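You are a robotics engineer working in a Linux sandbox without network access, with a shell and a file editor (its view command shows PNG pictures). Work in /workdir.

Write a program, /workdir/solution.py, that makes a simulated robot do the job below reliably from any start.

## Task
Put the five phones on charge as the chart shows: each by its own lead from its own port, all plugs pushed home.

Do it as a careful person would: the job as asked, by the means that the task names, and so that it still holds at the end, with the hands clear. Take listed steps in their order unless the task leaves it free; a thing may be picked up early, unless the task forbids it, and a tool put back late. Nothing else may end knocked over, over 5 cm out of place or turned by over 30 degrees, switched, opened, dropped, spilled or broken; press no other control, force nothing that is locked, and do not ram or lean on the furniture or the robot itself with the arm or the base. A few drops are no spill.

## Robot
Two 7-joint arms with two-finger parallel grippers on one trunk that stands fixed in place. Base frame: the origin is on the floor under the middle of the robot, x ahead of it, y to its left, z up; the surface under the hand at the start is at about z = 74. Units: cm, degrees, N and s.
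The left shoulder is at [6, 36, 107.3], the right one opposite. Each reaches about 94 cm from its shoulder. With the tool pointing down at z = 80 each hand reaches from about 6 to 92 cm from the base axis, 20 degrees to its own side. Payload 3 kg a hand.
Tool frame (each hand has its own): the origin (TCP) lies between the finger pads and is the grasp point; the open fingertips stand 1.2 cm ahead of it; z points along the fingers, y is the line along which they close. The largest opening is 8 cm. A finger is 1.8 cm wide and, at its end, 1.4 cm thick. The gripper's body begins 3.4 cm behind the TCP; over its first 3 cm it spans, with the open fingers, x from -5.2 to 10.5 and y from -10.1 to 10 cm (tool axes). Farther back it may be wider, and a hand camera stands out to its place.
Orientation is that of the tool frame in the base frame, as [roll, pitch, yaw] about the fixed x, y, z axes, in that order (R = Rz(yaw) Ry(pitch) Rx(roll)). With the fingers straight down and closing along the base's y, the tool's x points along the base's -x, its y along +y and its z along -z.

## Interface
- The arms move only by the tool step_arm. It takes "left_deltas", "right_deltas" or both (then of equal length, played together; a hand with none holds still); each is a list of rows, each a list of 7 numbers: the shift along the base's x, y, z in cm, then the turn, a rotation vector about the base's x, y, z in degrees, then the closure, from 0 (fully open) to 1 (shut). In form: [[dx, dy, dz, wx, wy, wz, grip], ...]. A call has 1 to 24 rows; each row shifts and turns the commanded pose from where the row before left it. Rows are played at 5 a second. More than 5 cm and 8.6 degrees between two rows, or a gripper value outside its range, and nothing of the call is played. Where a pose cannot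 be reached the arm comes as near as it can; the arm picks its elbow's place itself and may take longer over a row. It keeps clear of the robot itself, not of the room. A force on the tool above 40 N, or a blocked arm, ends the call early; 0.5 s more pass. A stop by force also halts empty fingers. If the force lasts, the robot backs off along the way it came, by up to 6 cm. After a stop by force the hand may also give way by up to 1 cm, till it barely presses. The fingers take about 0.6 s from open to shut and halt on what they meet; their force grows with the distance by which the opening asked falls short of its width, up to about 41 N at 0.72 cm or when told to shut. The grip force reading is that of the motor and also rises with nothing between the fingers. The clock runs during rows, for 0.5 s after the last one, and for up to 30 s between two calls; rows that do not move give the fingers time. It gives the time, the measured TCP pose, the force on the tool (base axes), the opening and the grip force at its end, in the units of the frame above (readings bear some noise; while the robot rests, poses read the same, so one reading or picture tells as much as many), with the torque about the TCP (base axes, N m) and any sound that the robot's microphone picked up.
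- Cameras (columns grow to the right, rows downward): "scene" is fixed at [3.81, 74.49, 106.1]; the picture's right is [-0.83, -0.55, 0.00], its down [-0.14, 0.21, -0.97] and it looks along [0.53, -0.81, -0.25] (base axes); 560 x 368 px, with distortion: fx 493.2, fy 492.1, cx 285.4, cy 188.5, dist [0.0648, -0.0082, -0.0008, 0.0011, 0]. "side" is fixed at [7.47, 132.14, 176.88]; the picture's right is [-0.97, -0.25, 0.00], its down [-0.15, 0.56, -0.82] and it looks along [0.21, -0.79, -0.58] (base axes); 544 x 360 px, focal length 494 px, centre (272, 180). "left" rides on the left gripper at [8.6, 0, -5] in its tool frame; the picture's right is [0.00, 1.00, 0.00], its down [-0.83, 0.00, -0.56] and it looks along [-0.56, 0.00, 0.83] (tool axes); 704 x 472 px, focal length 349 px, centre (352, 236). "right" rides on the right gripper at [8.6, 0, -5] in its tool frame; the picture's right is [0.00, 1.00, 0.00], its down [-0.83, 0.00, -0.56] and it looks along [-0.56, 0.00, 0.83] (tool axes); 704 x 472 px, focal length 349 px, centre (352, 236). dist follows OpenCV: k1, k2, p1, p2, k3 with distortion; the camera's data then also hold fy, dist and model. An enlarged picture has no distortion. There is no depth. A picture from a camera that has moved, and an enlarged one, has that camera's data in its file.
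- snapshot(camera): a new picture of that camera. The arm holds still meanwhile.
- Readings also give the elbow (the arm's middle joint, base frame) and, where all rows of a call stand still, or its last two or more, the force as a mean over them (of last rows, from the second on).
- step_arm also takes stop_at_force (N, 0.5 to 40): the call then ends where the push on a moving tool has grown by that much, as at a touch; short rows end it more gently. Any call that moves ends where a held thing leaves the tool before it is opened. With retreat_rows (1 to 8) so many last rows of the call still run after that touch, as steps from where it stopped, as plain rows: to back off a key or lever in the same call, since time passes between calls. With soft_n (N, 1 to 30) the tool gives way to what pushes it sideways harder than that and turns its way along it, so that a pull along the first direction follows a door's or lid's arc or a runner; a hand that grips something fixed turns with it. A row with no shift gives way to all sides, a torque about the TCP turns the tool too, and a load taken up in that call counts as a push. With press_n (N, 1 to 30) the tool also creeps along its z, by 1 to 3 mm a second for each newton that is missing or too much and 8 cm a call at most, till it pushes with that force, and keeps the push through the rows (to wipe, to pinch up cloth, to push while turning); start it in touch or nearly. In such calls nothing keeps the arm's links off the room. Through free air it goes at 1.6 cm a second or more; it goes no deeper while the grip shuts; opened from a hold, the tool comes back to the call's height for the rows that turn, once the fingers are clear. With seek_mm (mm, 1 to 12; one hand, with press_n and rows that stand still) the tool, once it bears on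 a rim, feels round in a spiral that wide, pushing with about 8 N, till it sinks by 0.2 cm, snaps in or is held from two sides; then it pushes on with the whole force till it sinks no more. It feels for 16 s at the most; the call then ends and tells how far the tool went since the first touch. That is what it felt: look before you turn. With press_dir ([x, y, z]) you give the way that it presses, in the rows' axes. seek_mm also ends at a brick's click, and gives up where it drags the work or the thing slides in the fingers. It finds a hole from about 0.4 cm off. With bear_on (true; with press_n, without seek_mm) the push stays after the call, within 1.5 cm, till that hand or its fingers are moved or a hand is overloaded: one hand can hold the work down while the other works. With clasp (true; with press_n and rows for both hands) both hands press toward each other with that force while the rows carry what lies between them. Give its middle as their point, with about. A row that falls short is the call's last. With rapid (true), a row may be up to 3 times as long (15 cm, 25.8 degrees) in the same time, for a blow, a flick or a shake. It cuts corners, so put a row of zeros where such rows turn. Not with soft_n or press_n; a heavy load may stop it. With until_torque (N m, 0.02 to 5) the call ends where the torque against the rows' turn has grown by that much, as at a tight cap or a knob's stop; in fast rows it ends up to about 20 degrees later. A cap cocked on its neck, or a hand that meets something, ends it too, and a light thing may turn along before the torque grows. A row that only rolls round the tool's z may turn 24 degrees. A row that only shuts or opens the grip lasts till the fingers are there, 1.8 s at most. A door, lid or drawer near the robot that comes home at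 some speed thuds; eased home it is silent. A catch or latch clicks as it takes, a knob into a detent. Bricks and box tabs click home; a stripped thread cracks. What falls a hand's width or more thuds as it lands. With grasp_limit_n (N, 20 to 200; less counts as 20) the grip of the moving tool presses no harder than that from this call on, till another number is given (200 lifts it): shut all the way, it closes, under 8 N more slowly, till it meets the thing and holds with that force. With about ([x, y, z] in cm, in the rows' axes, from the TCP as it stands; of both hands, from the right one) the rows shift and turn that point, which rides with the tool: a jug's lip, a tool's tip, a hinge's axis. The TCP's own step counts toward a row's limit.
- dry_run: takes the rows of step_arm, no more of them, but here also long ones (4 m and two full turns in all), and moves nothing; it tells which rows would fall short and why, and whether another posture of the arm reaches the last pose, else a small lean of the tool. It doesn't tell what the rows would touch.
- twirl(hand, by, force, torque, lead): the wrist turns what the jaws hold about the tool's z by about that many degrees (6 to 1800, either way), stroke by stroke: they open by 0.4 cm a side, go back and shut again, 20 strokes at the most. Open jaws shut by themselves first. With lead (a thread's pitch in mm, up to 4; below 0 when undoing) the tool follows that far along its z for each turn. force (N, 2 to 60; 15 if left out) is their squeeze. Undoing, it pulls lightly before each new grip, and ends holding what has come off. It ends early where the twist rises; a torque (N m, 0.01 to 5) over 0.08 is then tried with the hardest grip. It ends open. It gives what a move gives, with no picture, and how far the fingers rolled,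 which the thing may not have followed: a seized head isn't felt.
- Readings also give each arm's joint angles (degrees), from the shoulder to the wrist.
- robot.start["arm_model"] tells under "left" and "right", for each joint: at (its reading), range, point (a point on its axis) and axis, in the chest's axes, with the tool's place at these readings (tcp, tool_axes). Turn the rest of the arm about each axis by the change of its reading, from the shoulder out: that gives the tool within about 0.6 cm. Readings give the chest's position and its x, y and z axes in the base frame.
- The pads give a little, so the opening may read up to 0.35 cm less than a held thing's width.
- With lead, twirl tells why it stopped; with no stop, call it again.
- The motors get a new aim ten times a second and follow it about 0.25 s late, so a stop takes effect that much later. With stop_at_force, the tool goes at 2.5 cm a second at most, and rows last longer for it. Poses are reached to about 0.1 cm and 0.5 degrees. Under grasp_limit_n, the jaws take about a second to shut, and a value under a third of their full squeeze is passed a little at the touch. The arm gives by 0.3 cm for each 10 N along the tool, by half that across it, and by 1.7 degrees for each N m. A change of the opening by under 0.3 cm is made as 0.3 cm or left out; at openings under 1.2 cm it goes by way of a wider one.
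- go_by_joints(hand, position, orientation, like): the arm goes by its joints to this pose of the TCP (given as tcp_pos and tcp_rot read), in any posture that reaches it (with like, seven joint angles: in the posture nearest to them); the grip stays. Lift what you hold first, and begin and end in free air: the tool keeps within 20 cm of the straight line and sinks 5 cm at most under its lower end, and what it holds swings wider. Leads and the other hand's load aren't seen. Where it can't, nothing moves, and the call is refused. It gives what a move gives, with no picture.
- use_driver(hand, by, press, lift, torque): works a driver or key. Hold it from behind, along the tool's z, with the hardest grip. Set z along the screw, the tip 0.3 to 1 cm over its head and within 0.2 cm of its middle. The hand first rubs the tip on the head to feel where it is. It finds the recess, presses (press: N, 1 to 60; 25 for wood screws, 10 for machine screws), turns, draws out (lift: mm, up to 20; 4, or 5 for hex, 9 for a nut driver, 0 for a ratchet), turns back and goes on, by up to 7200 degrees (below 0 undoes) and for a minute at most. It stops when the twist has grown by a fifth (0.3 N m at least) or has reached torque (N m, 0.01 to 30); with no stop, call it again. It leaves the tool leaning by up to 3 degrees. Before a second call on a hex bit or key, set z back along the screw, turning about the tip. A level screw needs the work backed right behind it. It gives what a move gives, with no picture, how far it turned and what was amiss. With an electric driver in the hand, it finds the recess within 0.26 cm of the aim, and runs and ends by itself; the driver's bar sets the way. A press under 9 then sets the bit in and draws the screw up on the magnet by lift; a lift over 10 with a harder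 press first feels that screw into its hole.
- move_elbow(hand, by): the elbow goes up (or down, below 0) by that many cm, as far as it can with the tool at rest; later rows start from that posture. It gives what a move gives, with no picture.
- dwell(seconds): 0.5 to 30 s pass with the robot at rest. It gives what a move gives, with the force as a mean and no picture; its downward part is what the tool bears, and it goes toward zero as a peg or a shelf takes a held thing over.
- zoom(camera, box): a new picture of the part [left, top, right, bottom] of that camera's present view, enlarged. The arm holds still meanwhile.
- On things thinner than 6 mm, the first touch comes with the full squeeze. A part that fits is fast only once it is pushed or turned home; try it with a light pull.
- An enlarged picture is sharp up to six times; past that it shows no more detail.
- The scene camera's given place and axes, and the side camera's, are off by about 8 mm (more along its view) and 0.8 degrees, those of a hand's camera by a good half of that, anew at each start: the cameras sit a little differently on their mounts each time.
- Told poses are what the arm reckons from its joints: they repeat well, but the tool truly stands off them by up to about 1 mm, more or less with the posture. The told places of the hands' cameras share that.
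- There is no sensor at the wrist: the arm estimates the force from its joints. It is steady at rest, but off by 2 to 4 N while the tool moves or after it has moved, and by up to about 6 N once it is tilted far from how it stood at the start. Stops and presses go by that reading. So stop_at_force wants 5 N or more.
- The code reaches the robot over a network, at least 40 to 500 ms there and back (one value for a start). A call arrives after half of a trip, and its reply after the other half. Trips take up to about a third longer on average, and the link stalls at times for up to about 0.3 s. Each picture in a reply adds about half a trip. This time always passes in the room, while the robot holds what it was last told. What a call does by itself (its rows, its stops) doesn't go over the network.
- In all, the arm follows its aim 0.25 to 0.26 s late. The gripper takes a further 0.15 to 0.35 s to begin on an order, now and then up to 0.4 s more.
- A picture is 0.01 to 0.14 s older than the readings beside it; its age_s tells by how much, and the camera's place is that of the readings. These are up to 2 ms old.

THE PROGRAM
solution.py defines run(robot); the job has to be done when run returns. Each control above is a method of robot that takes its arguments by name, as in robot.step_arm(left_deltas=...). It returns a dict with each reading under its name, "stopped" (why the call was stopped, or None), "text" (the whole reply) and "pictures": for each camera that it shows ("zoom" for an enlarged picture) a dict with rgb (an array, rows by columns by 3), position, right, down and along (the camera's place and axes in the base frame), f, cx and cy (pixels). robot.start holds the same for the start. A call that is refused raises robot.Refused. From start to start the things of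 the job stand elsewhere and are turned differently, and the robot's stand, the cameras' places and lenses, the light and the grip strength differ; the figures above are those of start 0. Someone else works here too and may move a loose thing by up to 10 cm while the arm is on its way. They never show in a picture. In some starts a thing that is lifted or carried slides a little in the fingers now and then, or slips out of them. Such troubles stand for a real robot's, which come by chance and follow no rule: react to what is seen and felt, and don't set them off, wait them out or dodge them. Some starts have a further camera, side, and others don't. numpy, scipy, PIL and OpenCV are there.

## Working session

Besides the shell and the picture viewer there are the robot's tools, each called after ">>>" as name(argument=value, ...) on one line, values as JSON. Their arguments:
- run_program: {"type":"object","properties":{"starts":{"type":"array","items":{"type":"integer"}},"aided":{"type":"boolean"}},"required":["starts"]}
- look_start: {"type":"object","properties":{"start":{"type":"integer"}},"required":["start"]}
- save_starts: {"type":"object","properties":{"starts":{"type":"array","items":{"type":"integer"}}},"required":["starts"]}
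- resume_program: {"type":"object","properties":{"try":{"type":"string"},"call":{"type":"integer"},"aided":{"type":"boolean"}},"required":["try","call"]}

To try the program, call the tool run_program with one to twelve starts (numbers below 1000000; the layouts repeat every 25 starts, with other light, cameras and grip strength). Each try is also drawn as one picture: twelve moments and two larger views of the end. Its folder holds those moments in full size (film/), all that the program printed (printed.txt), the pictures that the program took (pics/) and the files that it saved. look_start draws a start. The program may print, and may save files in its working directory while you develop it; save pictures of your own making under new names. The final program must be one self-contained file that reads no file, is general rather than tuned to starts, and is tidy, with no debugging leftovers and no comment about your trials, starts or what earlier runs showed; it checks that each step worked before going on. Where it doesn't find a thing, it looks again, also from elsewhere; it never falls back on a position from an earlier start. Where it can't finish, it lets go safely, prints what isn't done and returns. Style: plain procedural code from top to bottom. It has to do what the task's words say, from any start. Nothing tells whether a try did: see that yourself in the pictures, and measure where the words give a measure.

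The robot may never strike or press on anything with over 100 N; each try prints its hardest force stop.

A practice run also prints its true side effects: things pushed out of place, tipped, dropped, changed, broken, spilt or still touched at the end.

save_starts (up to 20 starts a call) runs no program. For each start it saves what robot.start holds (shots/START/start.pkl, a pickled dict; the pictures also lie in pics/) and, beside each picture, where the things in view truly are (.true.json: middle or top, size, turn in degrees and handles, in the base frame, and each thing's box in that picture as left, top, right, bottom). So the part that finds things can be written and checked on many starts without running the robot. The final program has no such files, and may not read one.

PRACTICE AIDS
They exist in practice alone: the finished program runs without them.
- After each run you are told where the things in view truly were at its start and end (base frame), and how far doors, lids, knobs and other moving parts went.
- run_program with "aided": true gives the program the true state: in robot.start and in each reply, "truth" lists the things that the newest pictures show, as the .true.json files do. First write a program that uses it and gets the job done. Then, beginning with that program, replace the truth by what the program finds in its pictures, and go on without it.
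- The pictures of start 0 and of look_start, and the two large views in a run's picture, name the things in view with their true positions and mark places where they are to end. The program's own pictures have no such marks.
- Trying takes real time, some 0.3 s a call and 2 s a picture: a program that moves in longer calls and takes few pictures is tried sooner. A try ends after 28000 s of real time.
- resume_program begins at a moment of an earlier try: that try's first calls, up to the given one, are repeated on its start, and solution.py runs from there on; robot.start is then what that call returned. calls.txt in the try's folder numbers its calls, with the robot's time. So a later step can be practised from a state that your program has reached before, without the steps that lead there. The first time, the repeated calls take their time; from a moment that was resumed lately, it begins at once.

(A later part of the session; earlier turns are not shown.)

View /workdir/view/a.png

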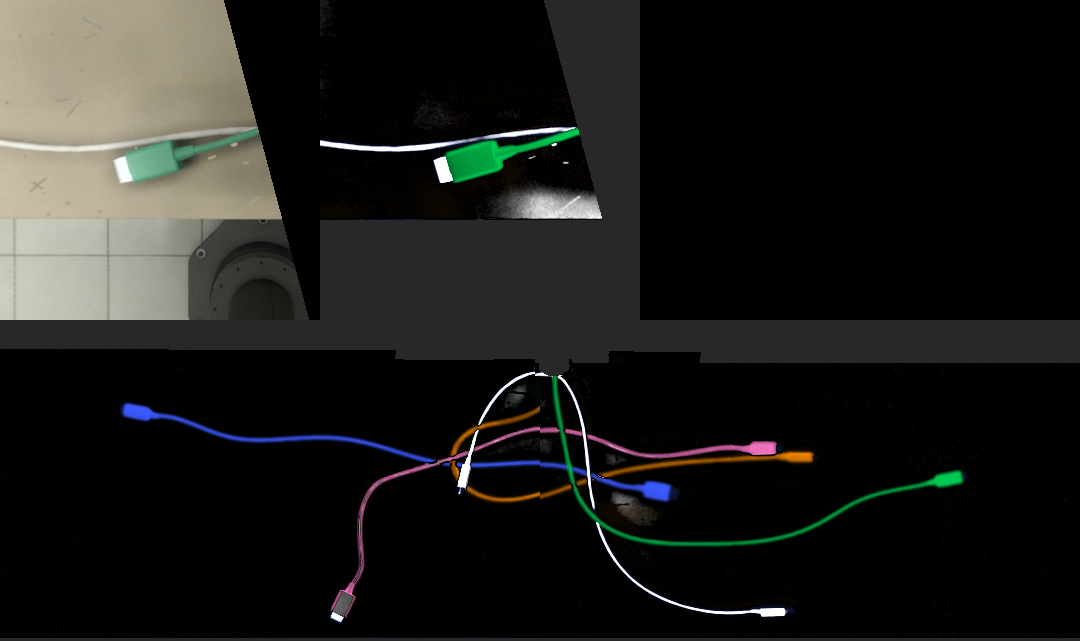

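```bash
cd /workdir && grep -v "socket\|   rough\|   place\|   aim\|width" runs/045_start12503/log.txt | cut -c1-150 | sed 's/  */ /g' | sed -n 2,135p; python3 build.py final >/dev/null && python3 tv.py runs/045_start12503 56.5 3.3 30 330; python3 build.py dev
```

```text
[24 28] front 56.50799928634366 2.945792859374663 27.500000000000405
[24 28] {'red': ((56.49), (33.24)), 'teal': ((56.53), (24.86)), 'yellow': ((56.35), (-9.89)), 'grey': ((67.12), (-27.35)), 'purple': ((56.51), (-18
[28 32] overview seated 0 b(-14,-15,-85,1.6) w(-22,-15,-99,1.4) p(-6,-29,-96,1.4) w(-12,37,79,1.2) g(-25,20,92,1.6) g(-23,-32,-87,1.4) o(-6,30,87,1.6)
[28 32] PUSHBACK grey 8.5
[37 48] overview seated 0 b(-14,-15,-86,1.6) w(-22,-15,-101,1.4) p(-6,-29,-97,1.4) g(-25,20,93,1.6) o(-6,30,86,1.6) w(-12,37,79,1.2) g(-23,-32,-88,1.4
[37 48] DRAG pink flat [-0.95 23.44 0.6 ]
[41 57] hold ('left', 'hook', array([-1.62, 7.36, 0. ]), 16.2)
[44 65] lower [-1.62 7.36 1.3 0. 22. 0. ] left 0.16 
[51 80] overview seated 0 b(-14,-15,-85,1.6) w(-22,-15,-100,1.4) w(-12,37,79,1.2) g(-23,-32,-87,1.4) g(-25,20,92,1.6) p(-2,29,49,1.8) p(-6,-21,-90,1.4
[51 80] DRAG pink flat [-2.08 29.3 0.6 ]
[55 88] hold ('left', 'hook', array([-3.84, 24.65, 0. ]), 5.8)
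[59 95] lower [-3.84 24.65 1.3 0. 22. 0. ] left 0.16 
[60 95] touch stopped in row 6 (left hand): the force 
[65 103] overview seated 0 b(-14,-15,-85,1.6) w(-22,-15,-100,1.4) p(-4,30,55,1.6) g(-25,20,92,1.6) w(-12,37,79,1.2) g(-23,-32,-87,1.4) p(-6,-21,-90,1.
[65 103] DRAG pink flat [-3.86 30.05 0.6 ]
[69 112] hold ('left', 'hook', array([-4.55, 26.05, 0. ]), 4.7)
[73 119] lower [-4.55 26.05 1.3 0. 22. 0. ] left 0.17 
[79 129] overview seated 0 b(-14,-15,-85,1.6) w(-22,-15,-101,1.4) p(-9,31,77,1.8) w(-12,37,77,1.2) g(-26,20,94,1.6) g(-23,-32,-88,1.4) o(-11,30,90,1.6
[79 129] TURN ('green', 'flat') right try 1 True
[87 144] lower [-25.28 19.62 1.3 93. 0. 0. ] left -0.04 
[89 146] fit [ 0.26 -0.04 -0.66 0. 0. ] [(([ 0.4 , 0.01, -0.69]), 0)]
[89 146] held (array([ 0.32, -0.04, -0.74, 0. ]), -0.08) 40.4
[94 154] fit [ 0.33 -0.03 -0.7 0.5 0. ] [(([ 0.35, 0.09, -0.7 ]), 0)]
[96 160] push 20 True [ 0.97 -0.01 0.03] 1.51
[103 169] overview seated 1 b(-14,-15,-85,1.6) w(-22,-15,-100,1.4) p(-9,31,77,1.6) w(-12,37,78,1.2) g(-22,-35,-76,1.4) o(-11,30,90,1.6) p(-6,-21,-90,1
[103 169] DRAG orange flat [-11.16 29.95 0.6 ]
[107 178] hold ('left', 'hook', array([-8.74, 22.25, 0. ]), 7.7)
[111 185] lower [-8.74 22.25 1.3 0. 22. 0. ] left 0.17 
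[112 185] touch stopped in row 13 (left hand): the force
[117 198] overview seated 1 b(-14,-15,-84,1.6) w(-22,-15,-100,1.4) p(-11,31,65,1.6) g(-22,-35,-76,1.4) w(-12,37,71,1.2) p(-6,-20,-86,1.4) o(-13,30,74,
[117 198] DRAG orange flat [-12.81 29.66 0.6 ]
[121 207] hold ('left', 'pinch', array([-13.73, 26.21, 79.94]), 3.6)
[125 214] lower [-13.73 26.21 1.05 79.94 0. 0. ] left 0.20 
[135 236] overview seated 1 b(-14,-19,-73,1.6) w(-22,-19,-96,1.4) o(-21,26,73,1.6) g(-22,-35,-76,1.4) p(-6,-21,-84,1.4) b(-21,32,80,1.4) p(-19,26,49,1
[135 236] DRAG orange flat [-21.34 25.56 0.6 ]
[139 246] hold ('left', 'pinch', array([-22.25, 22.23, 80.79]), 3.5)
[143 253] lower [-22.25 22.23 1.05 80.79 0. 0. ] left 0.19 
[153 276] overview seated 1 b(-12,-23,-51,1.8) w(-22,-26,-90,1.4) p(-13,19,39,1.8) b(-19,26,108,1.4) g(-22,-35,-74,1.4) o(-5,-27,-100,1.4) p(-4,-25,-9
[153 276] DRAG pink oval [ -3.66 -25.15 0.6 ]
[157 286] hold ('right', 'hook', array([ -1.63, -22.23, 0. ]), 3.0)
[161 295] lower [ -1.63 -22.23 1.3 0. 22. 0. ] left 0.15 
[167 305] overview seated 1 b(-12,-23,-51,1.6) w(-22,-26,-90,1.4) o(-15,19,66,1.6) p(-13,19,37,1.8) b(-19,26,107,1.4) g(-22,-35,-74,1.4) o(-8,-30,-85,
[167 305] PUSHBACK grey 8.5
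[171 314] STOPPED stopped in row 10 (right hand): the force on the tool passed its limit at 40 N (the readin ['work', 'push_phone_back'] [2.0, 0
[176 322] overview seated 1 b(-12,-23,-51,1.8) w(-22,-26,-90,1.4) p(-13,19,37,1.8) b(-19,26,107,1.4) o(-15,19,66,1.6) g(-22,-35,-74,1.4) o(-8,-30,-85,
[176 322] DRAG orange flat [-15.33 18.87 0.6 ]
[180 331] hold ('left', 'pinch', array([-16.97, 15.06, 73.41]), 4.1)
[184 338] lower [-16.97 15.06 1.05 73.41 0. 0. ] left 0.17 
[194 361] overview seated 1 b(-11,-24,-44,1.8) o(-23,17,64,1.6) w(-21,-28,-80,1.4) b(-22,23,68,1.4) g(-22,-35,-70,1.4) o(-8,-30,-76,1.4) w(-20,23,53,1
[194 361] DRAG orange flat [-23.43 16.87 0.6 ]
[198 370] hold ('left', 'pinch', array([-24.86, 13.72, 71.81]), 3.5)
[202 378] lower [-24.86 13.72 1.05 71.81 0. 0. ] left 0.20 
[212 403] overview seated 1 b(-11,-25,-47,1.6) w(-22,-27,-82,1.6) p(-10,18,41,1.8) b(-16,24,110,1.4) g(-22,-36,-68,1.4) w(-15,25,101,1.2) o(-7,-32,-73
[212 403] DRAG pink flat [-10.25 18.24 0.6 ]
[216 412] hold ('left', 'pinch', array([-14. , 15.13, 66.86]), 4.6)
[220 419] lower [-14. 15.13 1.05 66.86 0. 0. ] left 0.16 
[230 443] overview seated 1 b(-11,-25,-50,1.8) w(-22,-28,-83,1.6) o(-25,17,77,1.4) b(-24,23,76,1.4) g(-22,-36,-66,1.4) o(-7,-31,-67,1.4) w(-22,22,60,1
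[230 443] DRAG orange flat [-24.75 17.14 0.6 ]
[234 452] hold ('left', 'pinch', array([-25.52, 13.86, 84.89]), 3.4)
[238 461] lower [-25.52 13.86 1.05 84.89 0. 0. ] left 0.21 
[248 482] overview seated 1 b(-10,-27,-51,1.6) w(-22,-28,-88,1.4) b(-18,23,127,1.4) o(-14,18,87,1.6) g(-22,-36,-65,1.4) o(-6,-32,-61,1.4) w(-16,24,114
[248 482] DRAG orange flat [-13.55 17.75 0.6 ]
[252 491] hold ('left', 'pinch', array([-13.85, 11.53, 88.57]), 6.2)
[256 498] lower [-13.85 11.53 1.05 88.57 0. 0. ] left 0.18 
[266 526] overview seated 1 b(-11,-28,-59,1.6) w(-22,-31,-85,1.6) b(-24,21,81,1.4) o(-24,16,67,1.6) g(-22,-36,-64,1.4) p(-21,16,39,1.6) o(-6,-31,-65,1
[266 526] DRAG pink flat [-21.26 15.64 0.6 ]
[270 535] hold ('left', 'pinch', array([-23.67, -0.52, -64.66]), 16.3)
[274 541] lower [-23.67 -0.52 1.05 -64.66 0. 0. ] left 0.52 
[280 548] overview seated 1 b(-11,-28,-61,1.6) w(-22,-31,-85,1.6) b(-24,21,82,1.4) o(-23,16,68,1.6) g(-22,-36,-66,1.4) p(-21,16,41,1.6) o(-6,-32,-63,1
[280 548] DRAG pink flat [-21.25 15.74 0.6 ]
[284 557] hold ('left', 'pinch', array([-23.79, -0.23, -64.61]), 16.1)
[288 563] lower [-23.79 -0.23 1.05 -64.61 0. 0. ] left 0.45 
[294 572] overview seated 1 b(-11,-28,-59,1.6) w(-22,-31,-86,1.6) b(-24,21,82,1.4) o(-23,16,68,1.6) g(-22,-36,-66,1.4) p(-21,16,42,1.6) o(-6,-31,-65,1
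[294 572] DRAG pink flat [-21.25 15.74 0.6 ]
[298 580] hold ('left', 'pinch', array([-21.2 , -5.6 , -47.02]), 20.7)
[302 587] lower [-21.2 -5.6 1.05 -47.02 0. 0. ] left 0.52 
[308 594] overview seated 1 b(-11,-28,-60,1.6) w(-22,-31,-86,1.6) b(-24,21,82,1.4) o(-23,16,69,1.6) g(-22,-36,-66,1.4) p(-21,16,41,1.6) o(-6,-31,-65,1
[308 594] DRAG orange flat [-23.47 15.67 0.6 ]
[312 603] hold ('left', 'pinch', array([-25.08, 9.2 , -88.76]), 6.6)
[316 609] lower [-25.08 9.2 1.05 -88.76 0. 0. ] left 0.19 
[318 610] STOPPED stopped in row 1 (left hand): the force on the tool passed its limit at 40 N (the readings ['drag_cable', 'set_opening'] [0.5,
[324 618] overview seated 1 b(-11,-28,-61,1.6) w(-22,-31,-86,1.6) b(-24,21,83,1.4) g(-22,-36,-64,1.4) o(-24,16,69,1.6) p(-21,16,42,1.6) o(-6,-32,-63,1
[324 618] DRAG pink flat [-21.25 15.84 0.6 ]
[328 628] hold ('right', 'pinch', array([-17.31, -8.76, -49.5 ]), 24.8)
[332 634] lower [-17.31 -8.76 1.05 -49.5 0. 0. ] left 0.19 
[341 649] overview seated 1 b(-11,-28,-59,1.6) o(-24,13,90,1.8) w(-22,-31,-87,1.6) b(-24,21,87,1.4) g(-22,-36,-66,1.4) p(-21,14,63,1.6) o(-4,-34,-71,1
[341 649] DRAG orange flat [-23.56 13.15 0.6 ]
[345 658] hold ('left', 'pinch', array([-24.24, 9.43, -86.23]), 3.7)
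[349 665] lower [-24.24 9.43 1.05 -86.23 0. 0. ] left 0.19 
[359 690] overview seated 1 b(-11,-27,-73,1.8) w(-22,-26,-99,1.4) p(-11,18,61,1.8) o(-14,17,90,1.6) b(-23,20,163,1.4) g(-22,-36,-66,1.4) w(-22,22,154,
[359 690] DRAG pink flat [-11.24 18.04 0.6 ]
[363 699] hold ('left', 'pinch', array([-12.83, 10.24, -78.79]), 7.9)
[367 705] lower [-12.83 10.24 1.05 -78.79 0. 0. ] left 0.18 
[377 729] overview seated 1 b(-10,-31,-73,1.8) o(-24,10,80,1.6) b(-25,18,86,1.4) p(-20,9,32,1.8) w(-22,-34,-95,1.4) g(-23,-37,-69,1.4) o(-3,-37,-69,1.
[377 729] TURN ('blue', 'flat') right try 1 True
[385 744] lower [-10.52 -31.16 1.3 -74. 0. 0. ] left -0.06 
[387 746] fit [ 0.06 -0.02 -0.6 -1. 0. ] [(([ 0.12, -0.05, -0.7 ]), 0)]
[387 746] held (array([ 0.19, -0.02, -0.75, -1. ]), -0.15) 40.8
[392 755] fit [ 0.06 -0.02 -0.6 -1. 0. ] [(([ 0.18, 0.05, -0.76]), 0)]
[394 762] push 20 False [ 0.63 -0.01 -0.01] 1.51
[395 766] push 30 True [ 1.06 0.01 -0.01] 1.51
[402 775] overview seated 2 o(-24,10,81,1.6) w(-22,-34,-95,1.4) p(-20,9,32,1.8) b(-26,20,90,1.4) g(-23,-37,-90,1.4) o(-3,-37,-69,1.4) w(-23,18,72,1.2)
[402 775] TURN ('white', 'flat') left try 1 True
[410 792] lower [-22.2 -33.48 1.62 -96. 0. 0. ] left 0.00 HIGH
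[412 794] fit [ 0.12 0. -0.83 3. 0. ] [(([ 0.24, -0.04, -1.11]), -1)]
[412 794] held (array([ 0.23, 0. , -0.97, 3. ]), -0.14) 41.3
[417 803] fit [ 0.14 0. -0.95 -1.5 0. ] [(([ 0.24, 0.07, -1.16]), -1)]
[419 810] push 20 True [1.04 0.03 0.01] 1.48
[426 818] overview seated 3 o(-24,10,81,1.6) p(-20,9,32,1.8) b(-26,20,88,1.4) g(-24,-34,-77,1.4) o(-3,-37,-69,1.4) w(-24,22,79,1.2) p(-3,-35,122,1.4) 
[426 818] DRAG orange flat [-24.23 9.86 0.6 ]
[430 826] hold ('left', 'pinch', array([-24.36, 4.63, -83.27]), 5.3)
[434 832] lower [-24.36 4.63 1.05 -83.27 0. 0. ] left 0.17 
[436 833] STOPPED stopped in row 1 (left hand): the force on the tool passed its limit at 40 N (the readings ['drag_cable', 'set_opening'] [0.4,
[442 843] overview seated 3 o(-25,10,88,1.6) b(-26,20,88,1.4) g(-24,-34,-77,1.4) p(-22,11,50,1.6) o(-3,-37,-70,1.4) w(-24,22,78,1.2) p(-3,-35,120,1.4)
[442 843] DRAG pink flat [-21.7 10.63 0.6 ]
[446 851] hold ('left', 'pinch', array([-24.42, 4.89, -82.34]), 6.3)
[450 857] lower [-24.42 4.89 1.05 -82.34 0. 0. ] left 0.19 
[460 879] overview seated 3 p(-15,19,60,1.6) o(-18,18,93,1.6) g(-24,-34,-79,1.4) p(-5,-31,-68,1.4) b(-27,18,84,1.4) o(-6,-33,-65,1.4) w(-24,21,74,1.2)
[460 879] DRAG orange flat [-18.36 17.75 0.6 ]
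[464 888] hold ('left', 'pinch', array([-17.85, 14.2 , -84.96]), 3.6)
[468 894] lower [-17.85 14.2 1.05 -84.96 0. 0. ] left 0.20 
[478 912] overview seated 3 p(-10,15,63,1.8) o(-12,14,83,1.6) g(-24,-34,-79,1.4) b(-27,18,84,1.4) o(-5,-35,-65,1.2) w(-24,21,72,1.2) p(-3,-35,-67,1.2)
[478 912] DRAG pink flat [-9.93 15.27 0.6 ]
[482 920] hold ('left', 'pinch', array([-11.12, -4.39, -85.59]), 19.7)
[485 926] lower [-11.12 -4.39 1.05 -85.59 0. 0. ] left 0.17 
[495 946] overview seated 3 o(-12,14,78,1.6) g(-24,-34,-79,1.4) b(-27,18,83,1.4) w(-24,21,72,1.2) o(-6,-34,-43,1.4) p(-5,-34,-47,1.2) p(-11,2,30,1.2) 
[495 946] TURN ('orange', 'flat') left try 12 True
[503 961] lower [-11.99 14.35 1.3 79. 0. 0. ] left 0.04 
[505 962] fit [ 0.25 -0.02 -0.71 -0.5 0. ] [(([ 0.34, -0.01, -0.8 ]), 0)]
[505 962] held (array([ 0.36, -0.02, -0.85, -0.5 ]), -0.14) 40.6
[510 970] fit [ 0.32 -0.02 -0.76 -0.5 0. ] [(([ 0.32, 0.04, -0.83]), 0)]
[512 978] push 20 True [ 1.05 -0.04 0.02] 1.48
[519 986] overview seated 4 p(-8,1,3,1.8) g(-24,-34,-78,1.4) b(-27,18,83,1.4) p(-4,-34,-39,1.4) o(-6,-35,-43,1.4) w(-24,21,72,1.2) | 
[519 986] TURN ('pink', 'flat') left try 12 True
1587 lines
```

View /workdir/view/a.png

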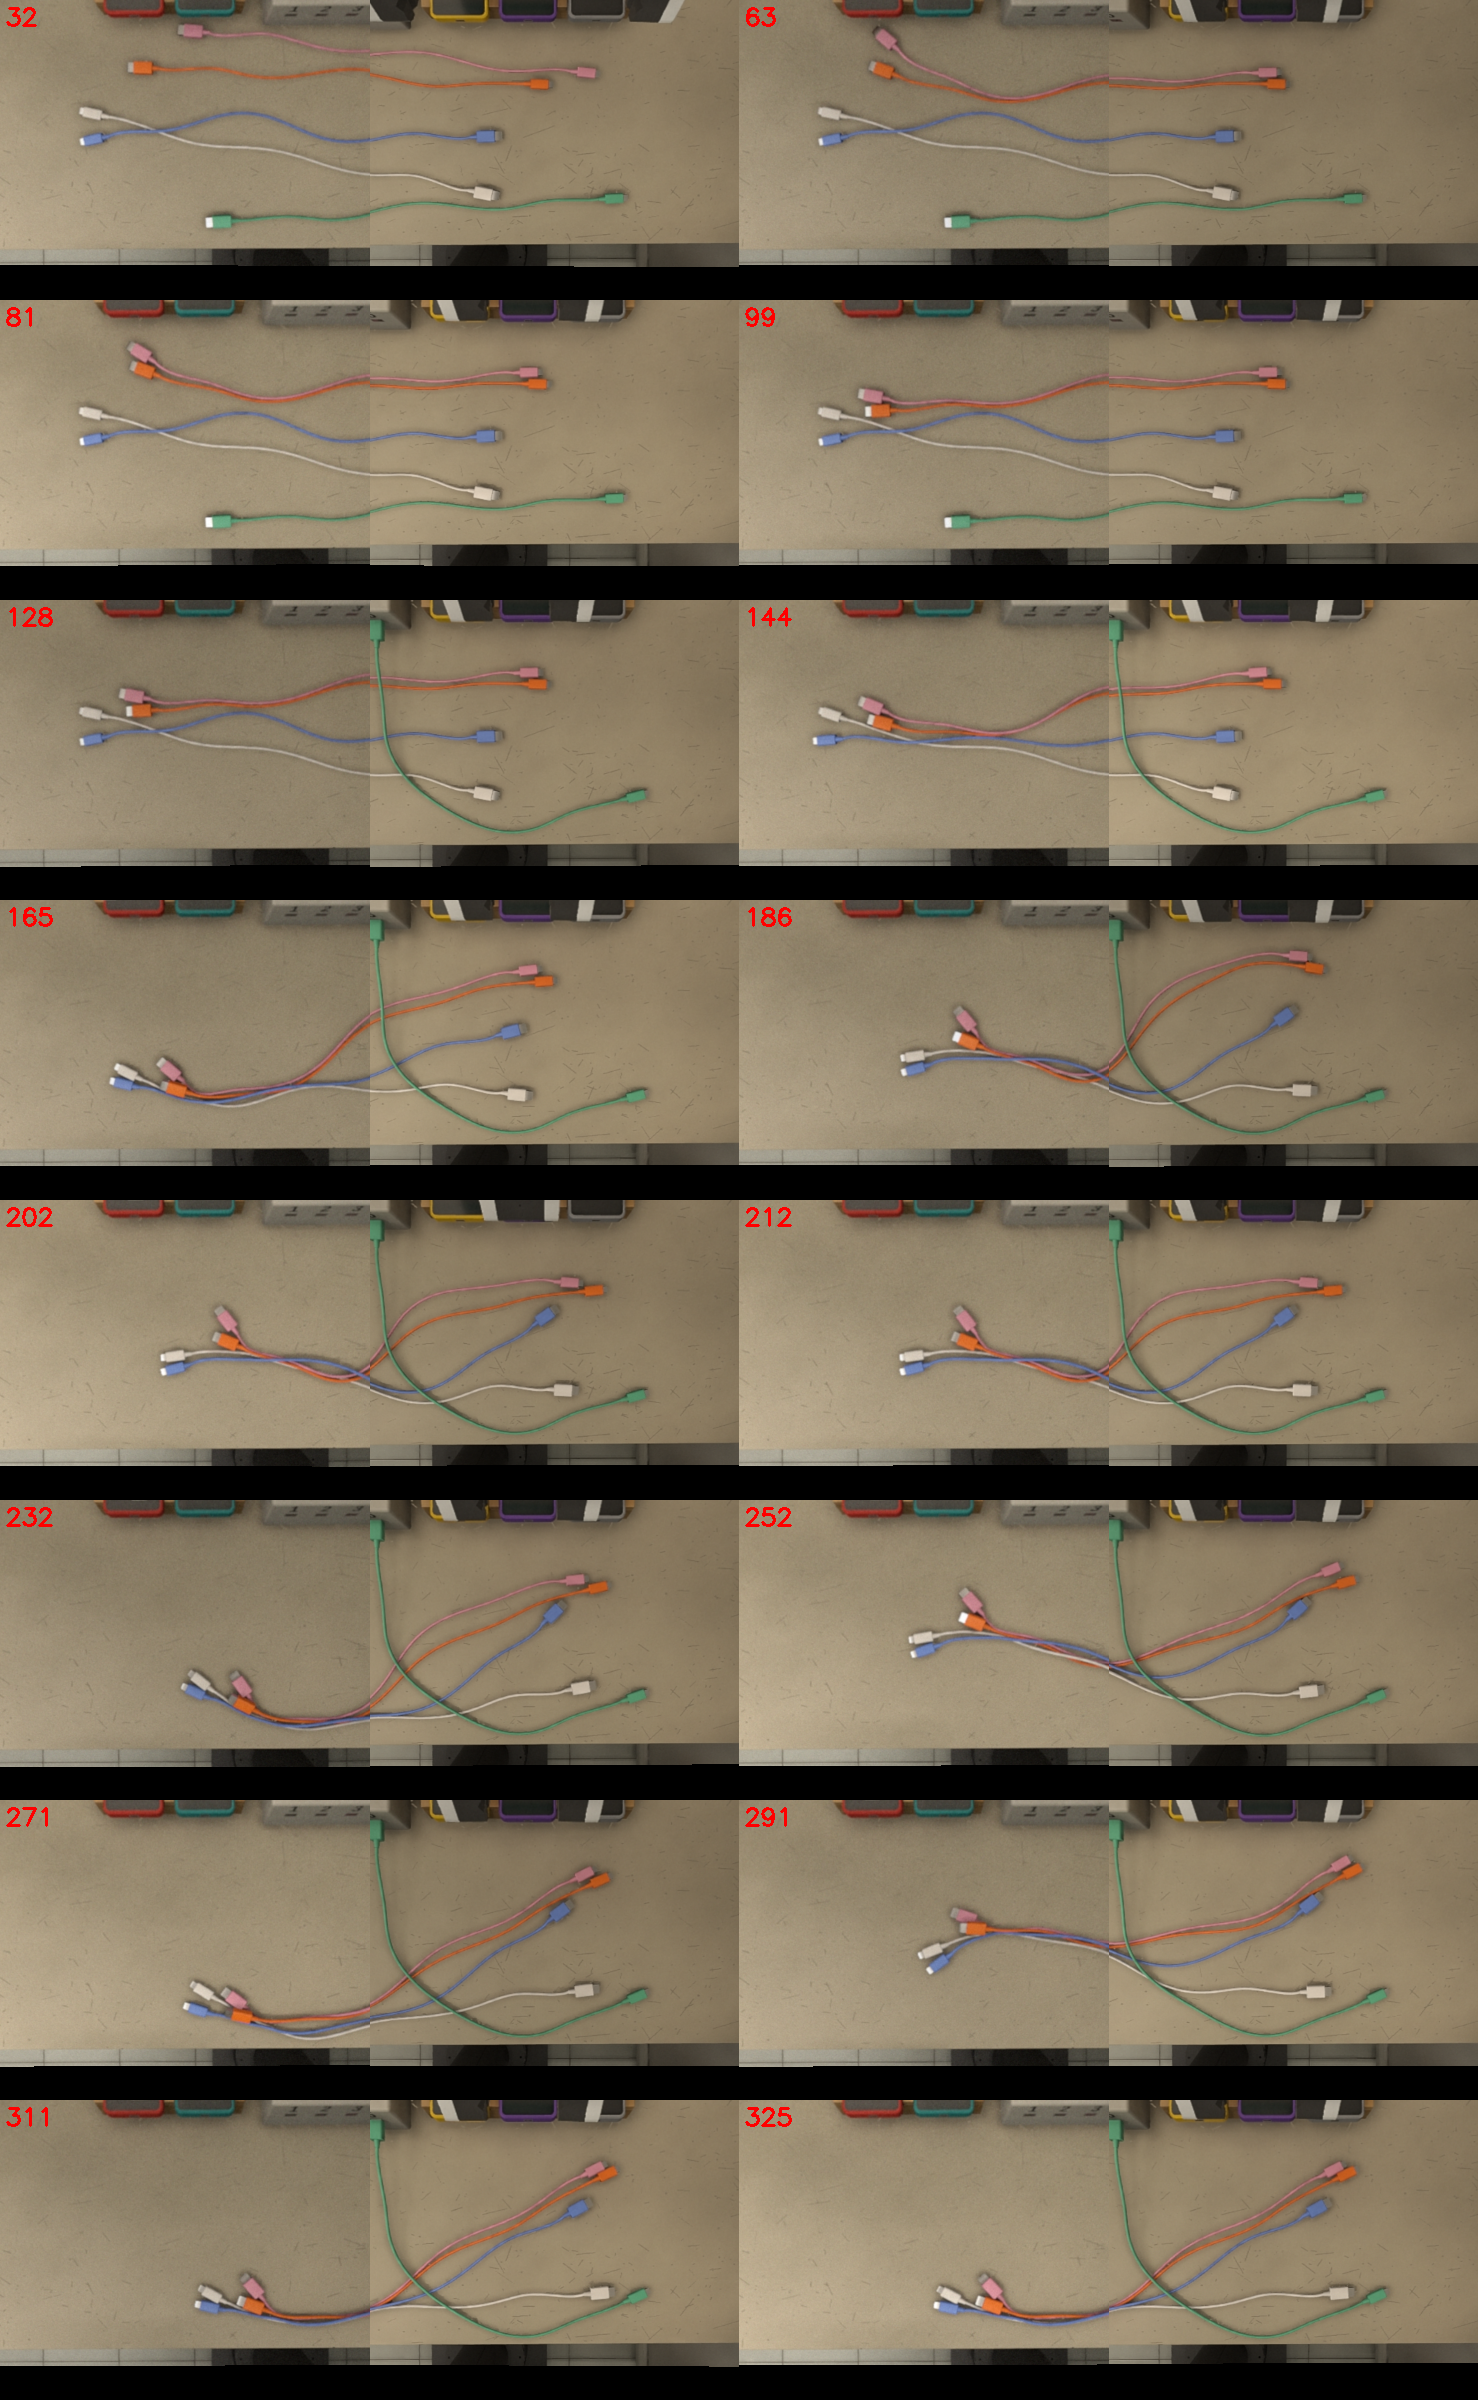

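```bash
cd /workdir && cat > miss.py <<'EOF'
import glob,pickle,re,numpy as np,collections
out=[];tot=collections.Counter()
for f in sorted(glob.glob('runs/02[6-8]_*/log.txt')+glob.glob('runs/04[035]*/log.txt')):
    d=f[:-8]; L=open(f).read().split('\n')
    m=[re.search(r'front (\S+) (\S+) (\S+)',l) for l in L[:3]]; m=[x for x in m if x]
    if not m: continue
    front,mid,edge=map(float,m[0].groups())
    g=re.search(r"'grey': \(\((\S+)\),",L[2])
    if g and abs(float(g.group(1))-front)>0.5: print('GREY',d,g.group(1),front)
    for l in L:
        m=re.match(r'\[(\d+) \d+\] overview',l)
        if not m: continue
        n=int(m.group(1)); T={}
        fs=glob.glob(f'{d}/p{n:03d}_*.pkl')+glob.glob(f'{d}/p{n-1:03d}_*.pkl')
        if len(fs)<2: continue
        for p in fs:
            pic=pickle.load(open(p,'rb')); T.update(pic['truth'])
        det=[(c,float(x),float(y)) for c,x,y in re.findall(r'(\w)\((-?\d+),(-?\d+),',l)]
        for name,t in T.items():
            if 'plug' in name and t['centre'][2]<76:
                x,y=t['centre'][0]-front,t['centre'][1]-mid
                if x>-2.5 or abs(y)>52 or t['centre'][0]<edge+1: continue
                tot[name.split()[0]]+=1
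                if not any(c==name[0] and abs(a-x)<2 and abs(b-y)<2 for c,a,b in det):
                    out.append((d,n,name,round(x),round(y),t['centre']))
pickle.dump(out,open('miss.pkl','wb'))
print(tot,collections.Counter(o[2] for o in out))
by=collections.defaultdict(list)
for o in out: by[o[0][5:],o[2]].append(o)
for k,v in by.items(): print(k,len(v),v[0][1],v[0][3:5])
EOF
time python3 miss.py
```

```text
GREY runs/027_start3200 55.81 56.43181082965699
GREY runs/045_start12503 67.12 56.50799928634366
GREY runs/045_start12710 71.66 61.48038927903448
Counter({'white': 1290, 'orange': 1269, 'green': 1109, 'blue': 1089, 'pink': 1067}) Counter({'pink oval plug': 12, 'pink flat plug': 12, 'orange oval plug': 6, 'blue oval plug': 5, 'orange flat plug': 4, 'white oval plug': 2, 'blue flat plug': 2, 'green oval plug': 1, 'green flat plug': 1})
('026_start1515', 'pink oval plug') 2 550 (-17, -12)
('027_start3912', 'white oval plug') 1 264 (-24, 36)
('027_start4423', 'blue oval plug') 1 42 (-9, 23)
('027_start4515', 'orange oval plug') 1 331 (-12, -9)
('027_start4515', 'white oval plug') 1 354 (-10, 19)
('027_start4600', 'orange oval plug') 1 255 (-14, -35)
('027_start4600', 'green oval plug') 1 255 (-24, -31)
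('028_start5115', 'pink oval plug') 1 122 (-10, -17)
('028_start5201', 'green flat plug') 1 104 (-23, 19)
('028_start5201', 'orange flat plug') 3 146 (-15, 24)
('028_start6024', 'orange flat plug') 1 170 (-19, 18)
('040_start8600', 'pink oval plug') 5 190 (-14, 3)
('040_start8915', 'pink flat plug') 3 46 (-12, 35)
('040_start9121', 'pink flat plug') 1 103 (-8, 20)
('040_start9324', 'pink flat plug') 1 65 (-6, 27)
('045_start12317', 'orange oval plug') 4 30 (-14, -20)
('045_start12317', 'pink oval plug') 4 122 (-8, -17)
('045_start12421', 'pink flat plug') 7 54 (-8, 21)
('045_start12421', 'blue flat plug') 2 71 (-14, -12)
('045_start13315', 'blue oval plug') 4 147 (-12, 10)
real	0m7.107s
user	0m0.809s
sys	0m1.282s
```

```bash
cd /workdir && grep "GAP\|PRESS" runs/045_start12215/log.txt | cut -c1-80 | sed -n 1,14p; python3 - <<'EOF'
import pickle,glob,numpy as np
from PIL import Image
ims=[]
for d,idx in (('runs/045_start12215',(6,7,8,9)),('runs/045_start13000',(6,7,8,9)),('runs/045_start12818',(5,6,7,8))):
    fs=sorted(glob.glob(d+'/g*.pkl'))
    ims.append(np.hstack([np.array(Image.fromarray(pickle.load(open(fs[i],'rb'))[0]['rgb']).resize((400,272))) for i in idx]))
Image.fromarray(np.vstack(ims)).save('view/a.png')
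EOF
```

```text
[350 552] GAP 0.000 [('orange oval plug', 50.2, -90.0, 90)]
[354 555] GAP -0.010 [('green oval plug', 50.2, -90.0, 90)]
[358 558] GAP -0.020 [('pink oval plug', 50.2, -90.0, 90)]
[362 561] GAP -0.020 [('green flat plug', 50.3, -90.0, 90)]
[366 564] GAP 0.080 [('orange flat plug', 50.2, -92.0, 90)]
[370 566] GAP -0.020 [('white flat plug', 50.3, -90.0, 90)]
[374 569] GAP -0.010 [('pink flat plug', 50.3, -90.0, 91)]
[378 572] GAP 0.040 [('blue flat plug', 50.3, -90.0, 90)]
[382 578] GAP 2.210 [('blue oval plug', 50.2, -90.0, 90)]
[386 580] GAP 2.140 [('white oval plug', 50.2, -90.0, 90)]
[386 580] PRESS ('blue', 'oval')
[395 596] PRESS ('orange', 'flat')
[404 613] PRESS ('white', 'oval')
[421 639] GAP -0.010 [('orange oval plug', 50.2, -90.0, 90)]
```

View /workdir/view/a.png

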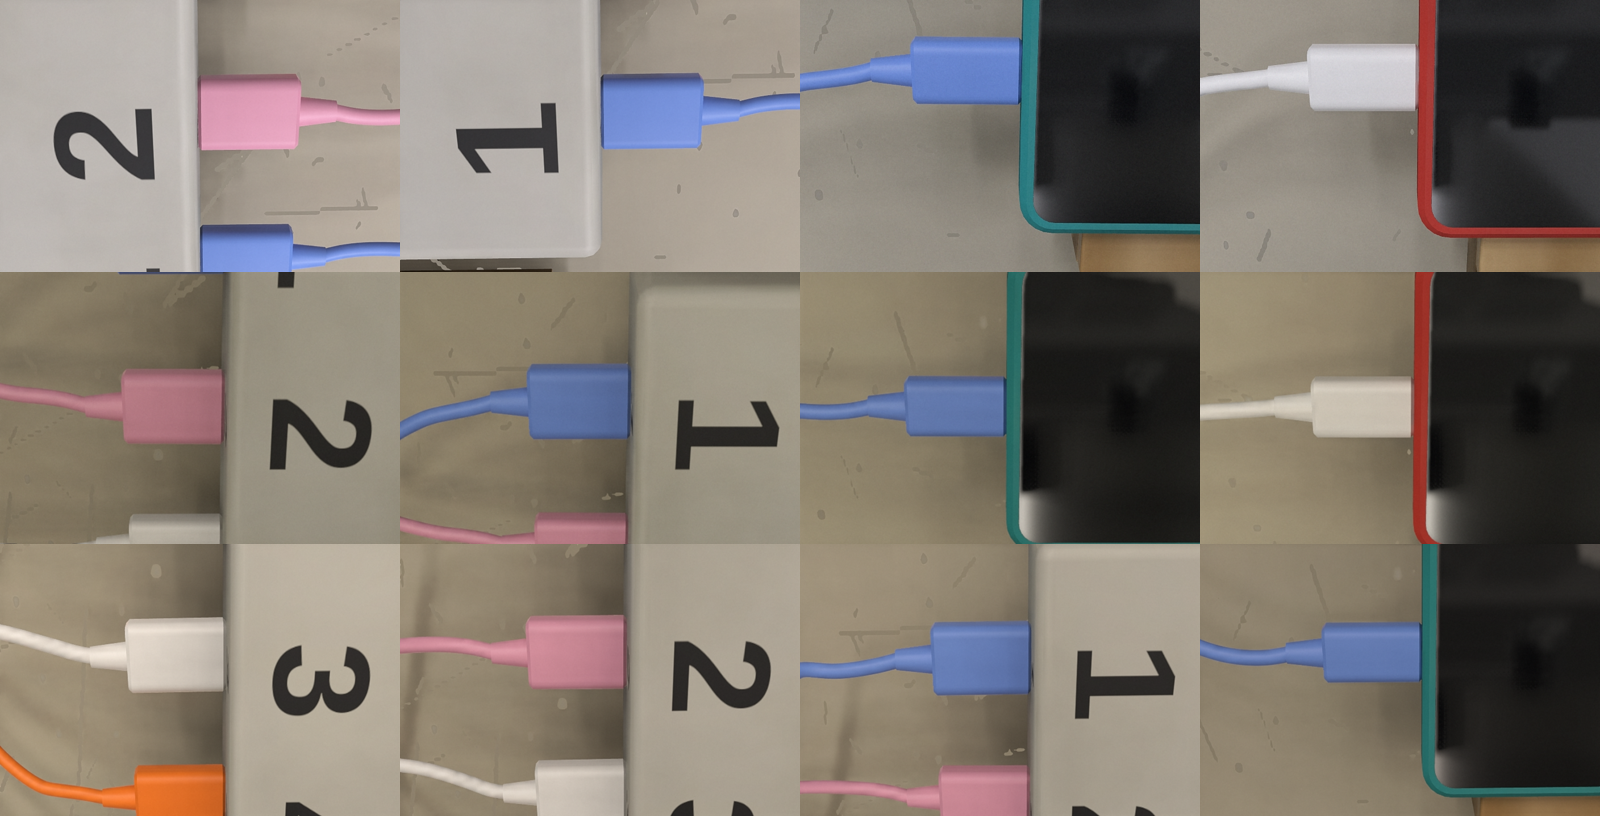

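```bash
cd /workdir && head -3 runs/045_start12215/log.txt; grep -B12 "GAP 0.000" runs/045_start12215/log.txt | head -0; grep -A12 "TURN ('\(blue\|white\)', 'oval')" runs/045_start12215/log.txt | cut -c1-150 | grep -v overview | head -60; grep -h "survey" runs/*/log.txt | grep -c "array(\[0., 0., 0., 0.\])"; grep -h "survey" runs/*/log.txt | wc -l
```

```text
[24 26] survey None {'left': array([-0.18,  0.46,  1.13, -0.01]), 'right': array([-0.09,  0.31, -0.11,  0.01])} [('blue', 'teal'), ('pink', 'yellow'), ('white', 'red'), ('orange', 'grey'), ('green', 'purple')]
[24 26]   front 51.280318244623004 -11.75399378868433 22.600000000000335
[24 26]    {'red': ((51.28), (18.29)), 'teal': ((51.22), (9.86)), 'grey': ((51.38), (-41.8)), 'yellow': ((51.28), (-24.96)), 'purple': ((51.35), (-33.39))} [ 51.43  -0.41  51.43 -14.81]
[204 331] TURN ('white', 'oval') left try 1 True
[211 345]    lower [-10.09  21.14   1.3   60.     0.     0.  ] left 0.05 
[212 346]    width 1.18
[213 346]    fit [ 0.11  0.01 -0.75 -1.    0.  ] [(([ 0.27, -0.09, -0.96]), 0)]
[213 346]    held (array([ 0.28,  0.01, -0.96, -1.  ]), -0.21) 26.9
[218 352]    fit [ 0.13  0.01 -0.75 -0.5   0.  ] [(([ 0.26,  0.02, -0.97]), 0)]
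[218 352]    socket [ 0.02 -0.07] 3.8
[218 352]    aim [ 0.04  0.04 -0.02  0.84]
[220 360]    push 20 True [ 0.97 -0.04 -0.03] 1.18
[227 367] TURN ('blue', 'oval') left try 2 True
[234 380]    lower [-10.19  17.07   1.3   63.     0.     0.  ] left 0.25 
[235 381]    width 0.72
[235 381]    held None 27.4
[235 381]    FLATTEN True 0.72
[235 381]    held None 27.4
[235 381]    place [-16.68  22.     0.6 ]
[235 381]    LAY [-16.68  22.     0.6 ] 61
[244 394] TURN ('blue', 'oval') left try 3 True
[252 407]    lower [-17.23  22.53   1.3   77.     0.     0.  ] left 0.04 
[253 408]    width 1.22
[254 408]    fit [ 0.17  0.02 -0.62  2.5  25.  ] [(([ 0.25, -0.06, -0.75]), 2)]
[254 408]    SQUARE
[260 417]    width 1.22
[261 417]    fit [ 0.2   0.01 -0.66  0.   10.  ] [(([ 0.29, -0.1 , -0.77]), 0)]
[261 417]    held (array([ 0.37,  0.01, -0.87,  0.  ]), -0.21) 24.1
[266 424]    fit [ 0.22 -0.   -0.66  0.5  10.  ] [(([ 0.32, -0.01, -0.78]), 0)]
[266 424]    socket [ 0.06 -0.03] 3.4
[266 424]    aim [ 0.07  0.19 -0.02 -0.09]
[268 432]    push 20 True [ 1.05 -0.02  0.04] 1.22
1
91
```

```bash
cd /workdir && cat > st.py <<'EOF'
import glob,re,sys,collections
C=collections.defaultdict(collections.Counter)
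for f in sorted(sum((glob.glob(a+'/log.txt') for a in sys.argv[1:]),[])):
    turns=[];cur=None
    for l in open(f):
        if 'TURN' in l or 'DRAG' in l or 'PRESS' in l: cur=[l]; turns.append(cur)
        elif cur is not None: cur.append(l)
    for t in turns:
        if 'TURN' not in t[0] or not any('push' in l for l in t): continue
        kind='oval' if 'oval' in t[0] else 'flat'
        p=[l.split('push')[1].split()[:2] for l in t if ' push' in l]
        res='first' if p[0][1]=='True' else 'second' if p[1:2]==[['30','True']] else 'later' if p[-1][1]=='True' else 'failed'
        C[kind,any('HIGH' in l for l in t)][res]+=1
for k in sorted(C): print(k,dict(C[k]))
EOF
python3 st.py 'runs/04[35]_*'; python3 st.py 'runs/040_*'; python3 - <<'EOF'
import glob,pickle,numpy as np
T=[]
for f in sorted(glob.glob('runs/*/s028.pkl')):
    try: j=pickle.load(open(f,'rb')); T+=list(j['table'].values())
    except Exception as e: pass
T=np.array(T); print(len(T),np.percentile(T[:,0],[0,10,50,90,97,100]))
EOF
```

```text
('flat', False) {'first': 46, 'failed': 3, 'second': 5, 'later': 1}
('flat', True) {'first': 9, 'second': 2}
('oval', False) {'first': 50, 'second': 6, 'failed': 2}
('oval', True) {'first': 1}
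('flat', False) {'first': 51, 'second': 9, 'later': 1}
('oval', False) {'second': 5, 'failed': 4, 'first': 51, 'later': 3}
142 [119.47998047 134.38251953 156.36914062 192.496875   205.85014648
 219.23974609]
```

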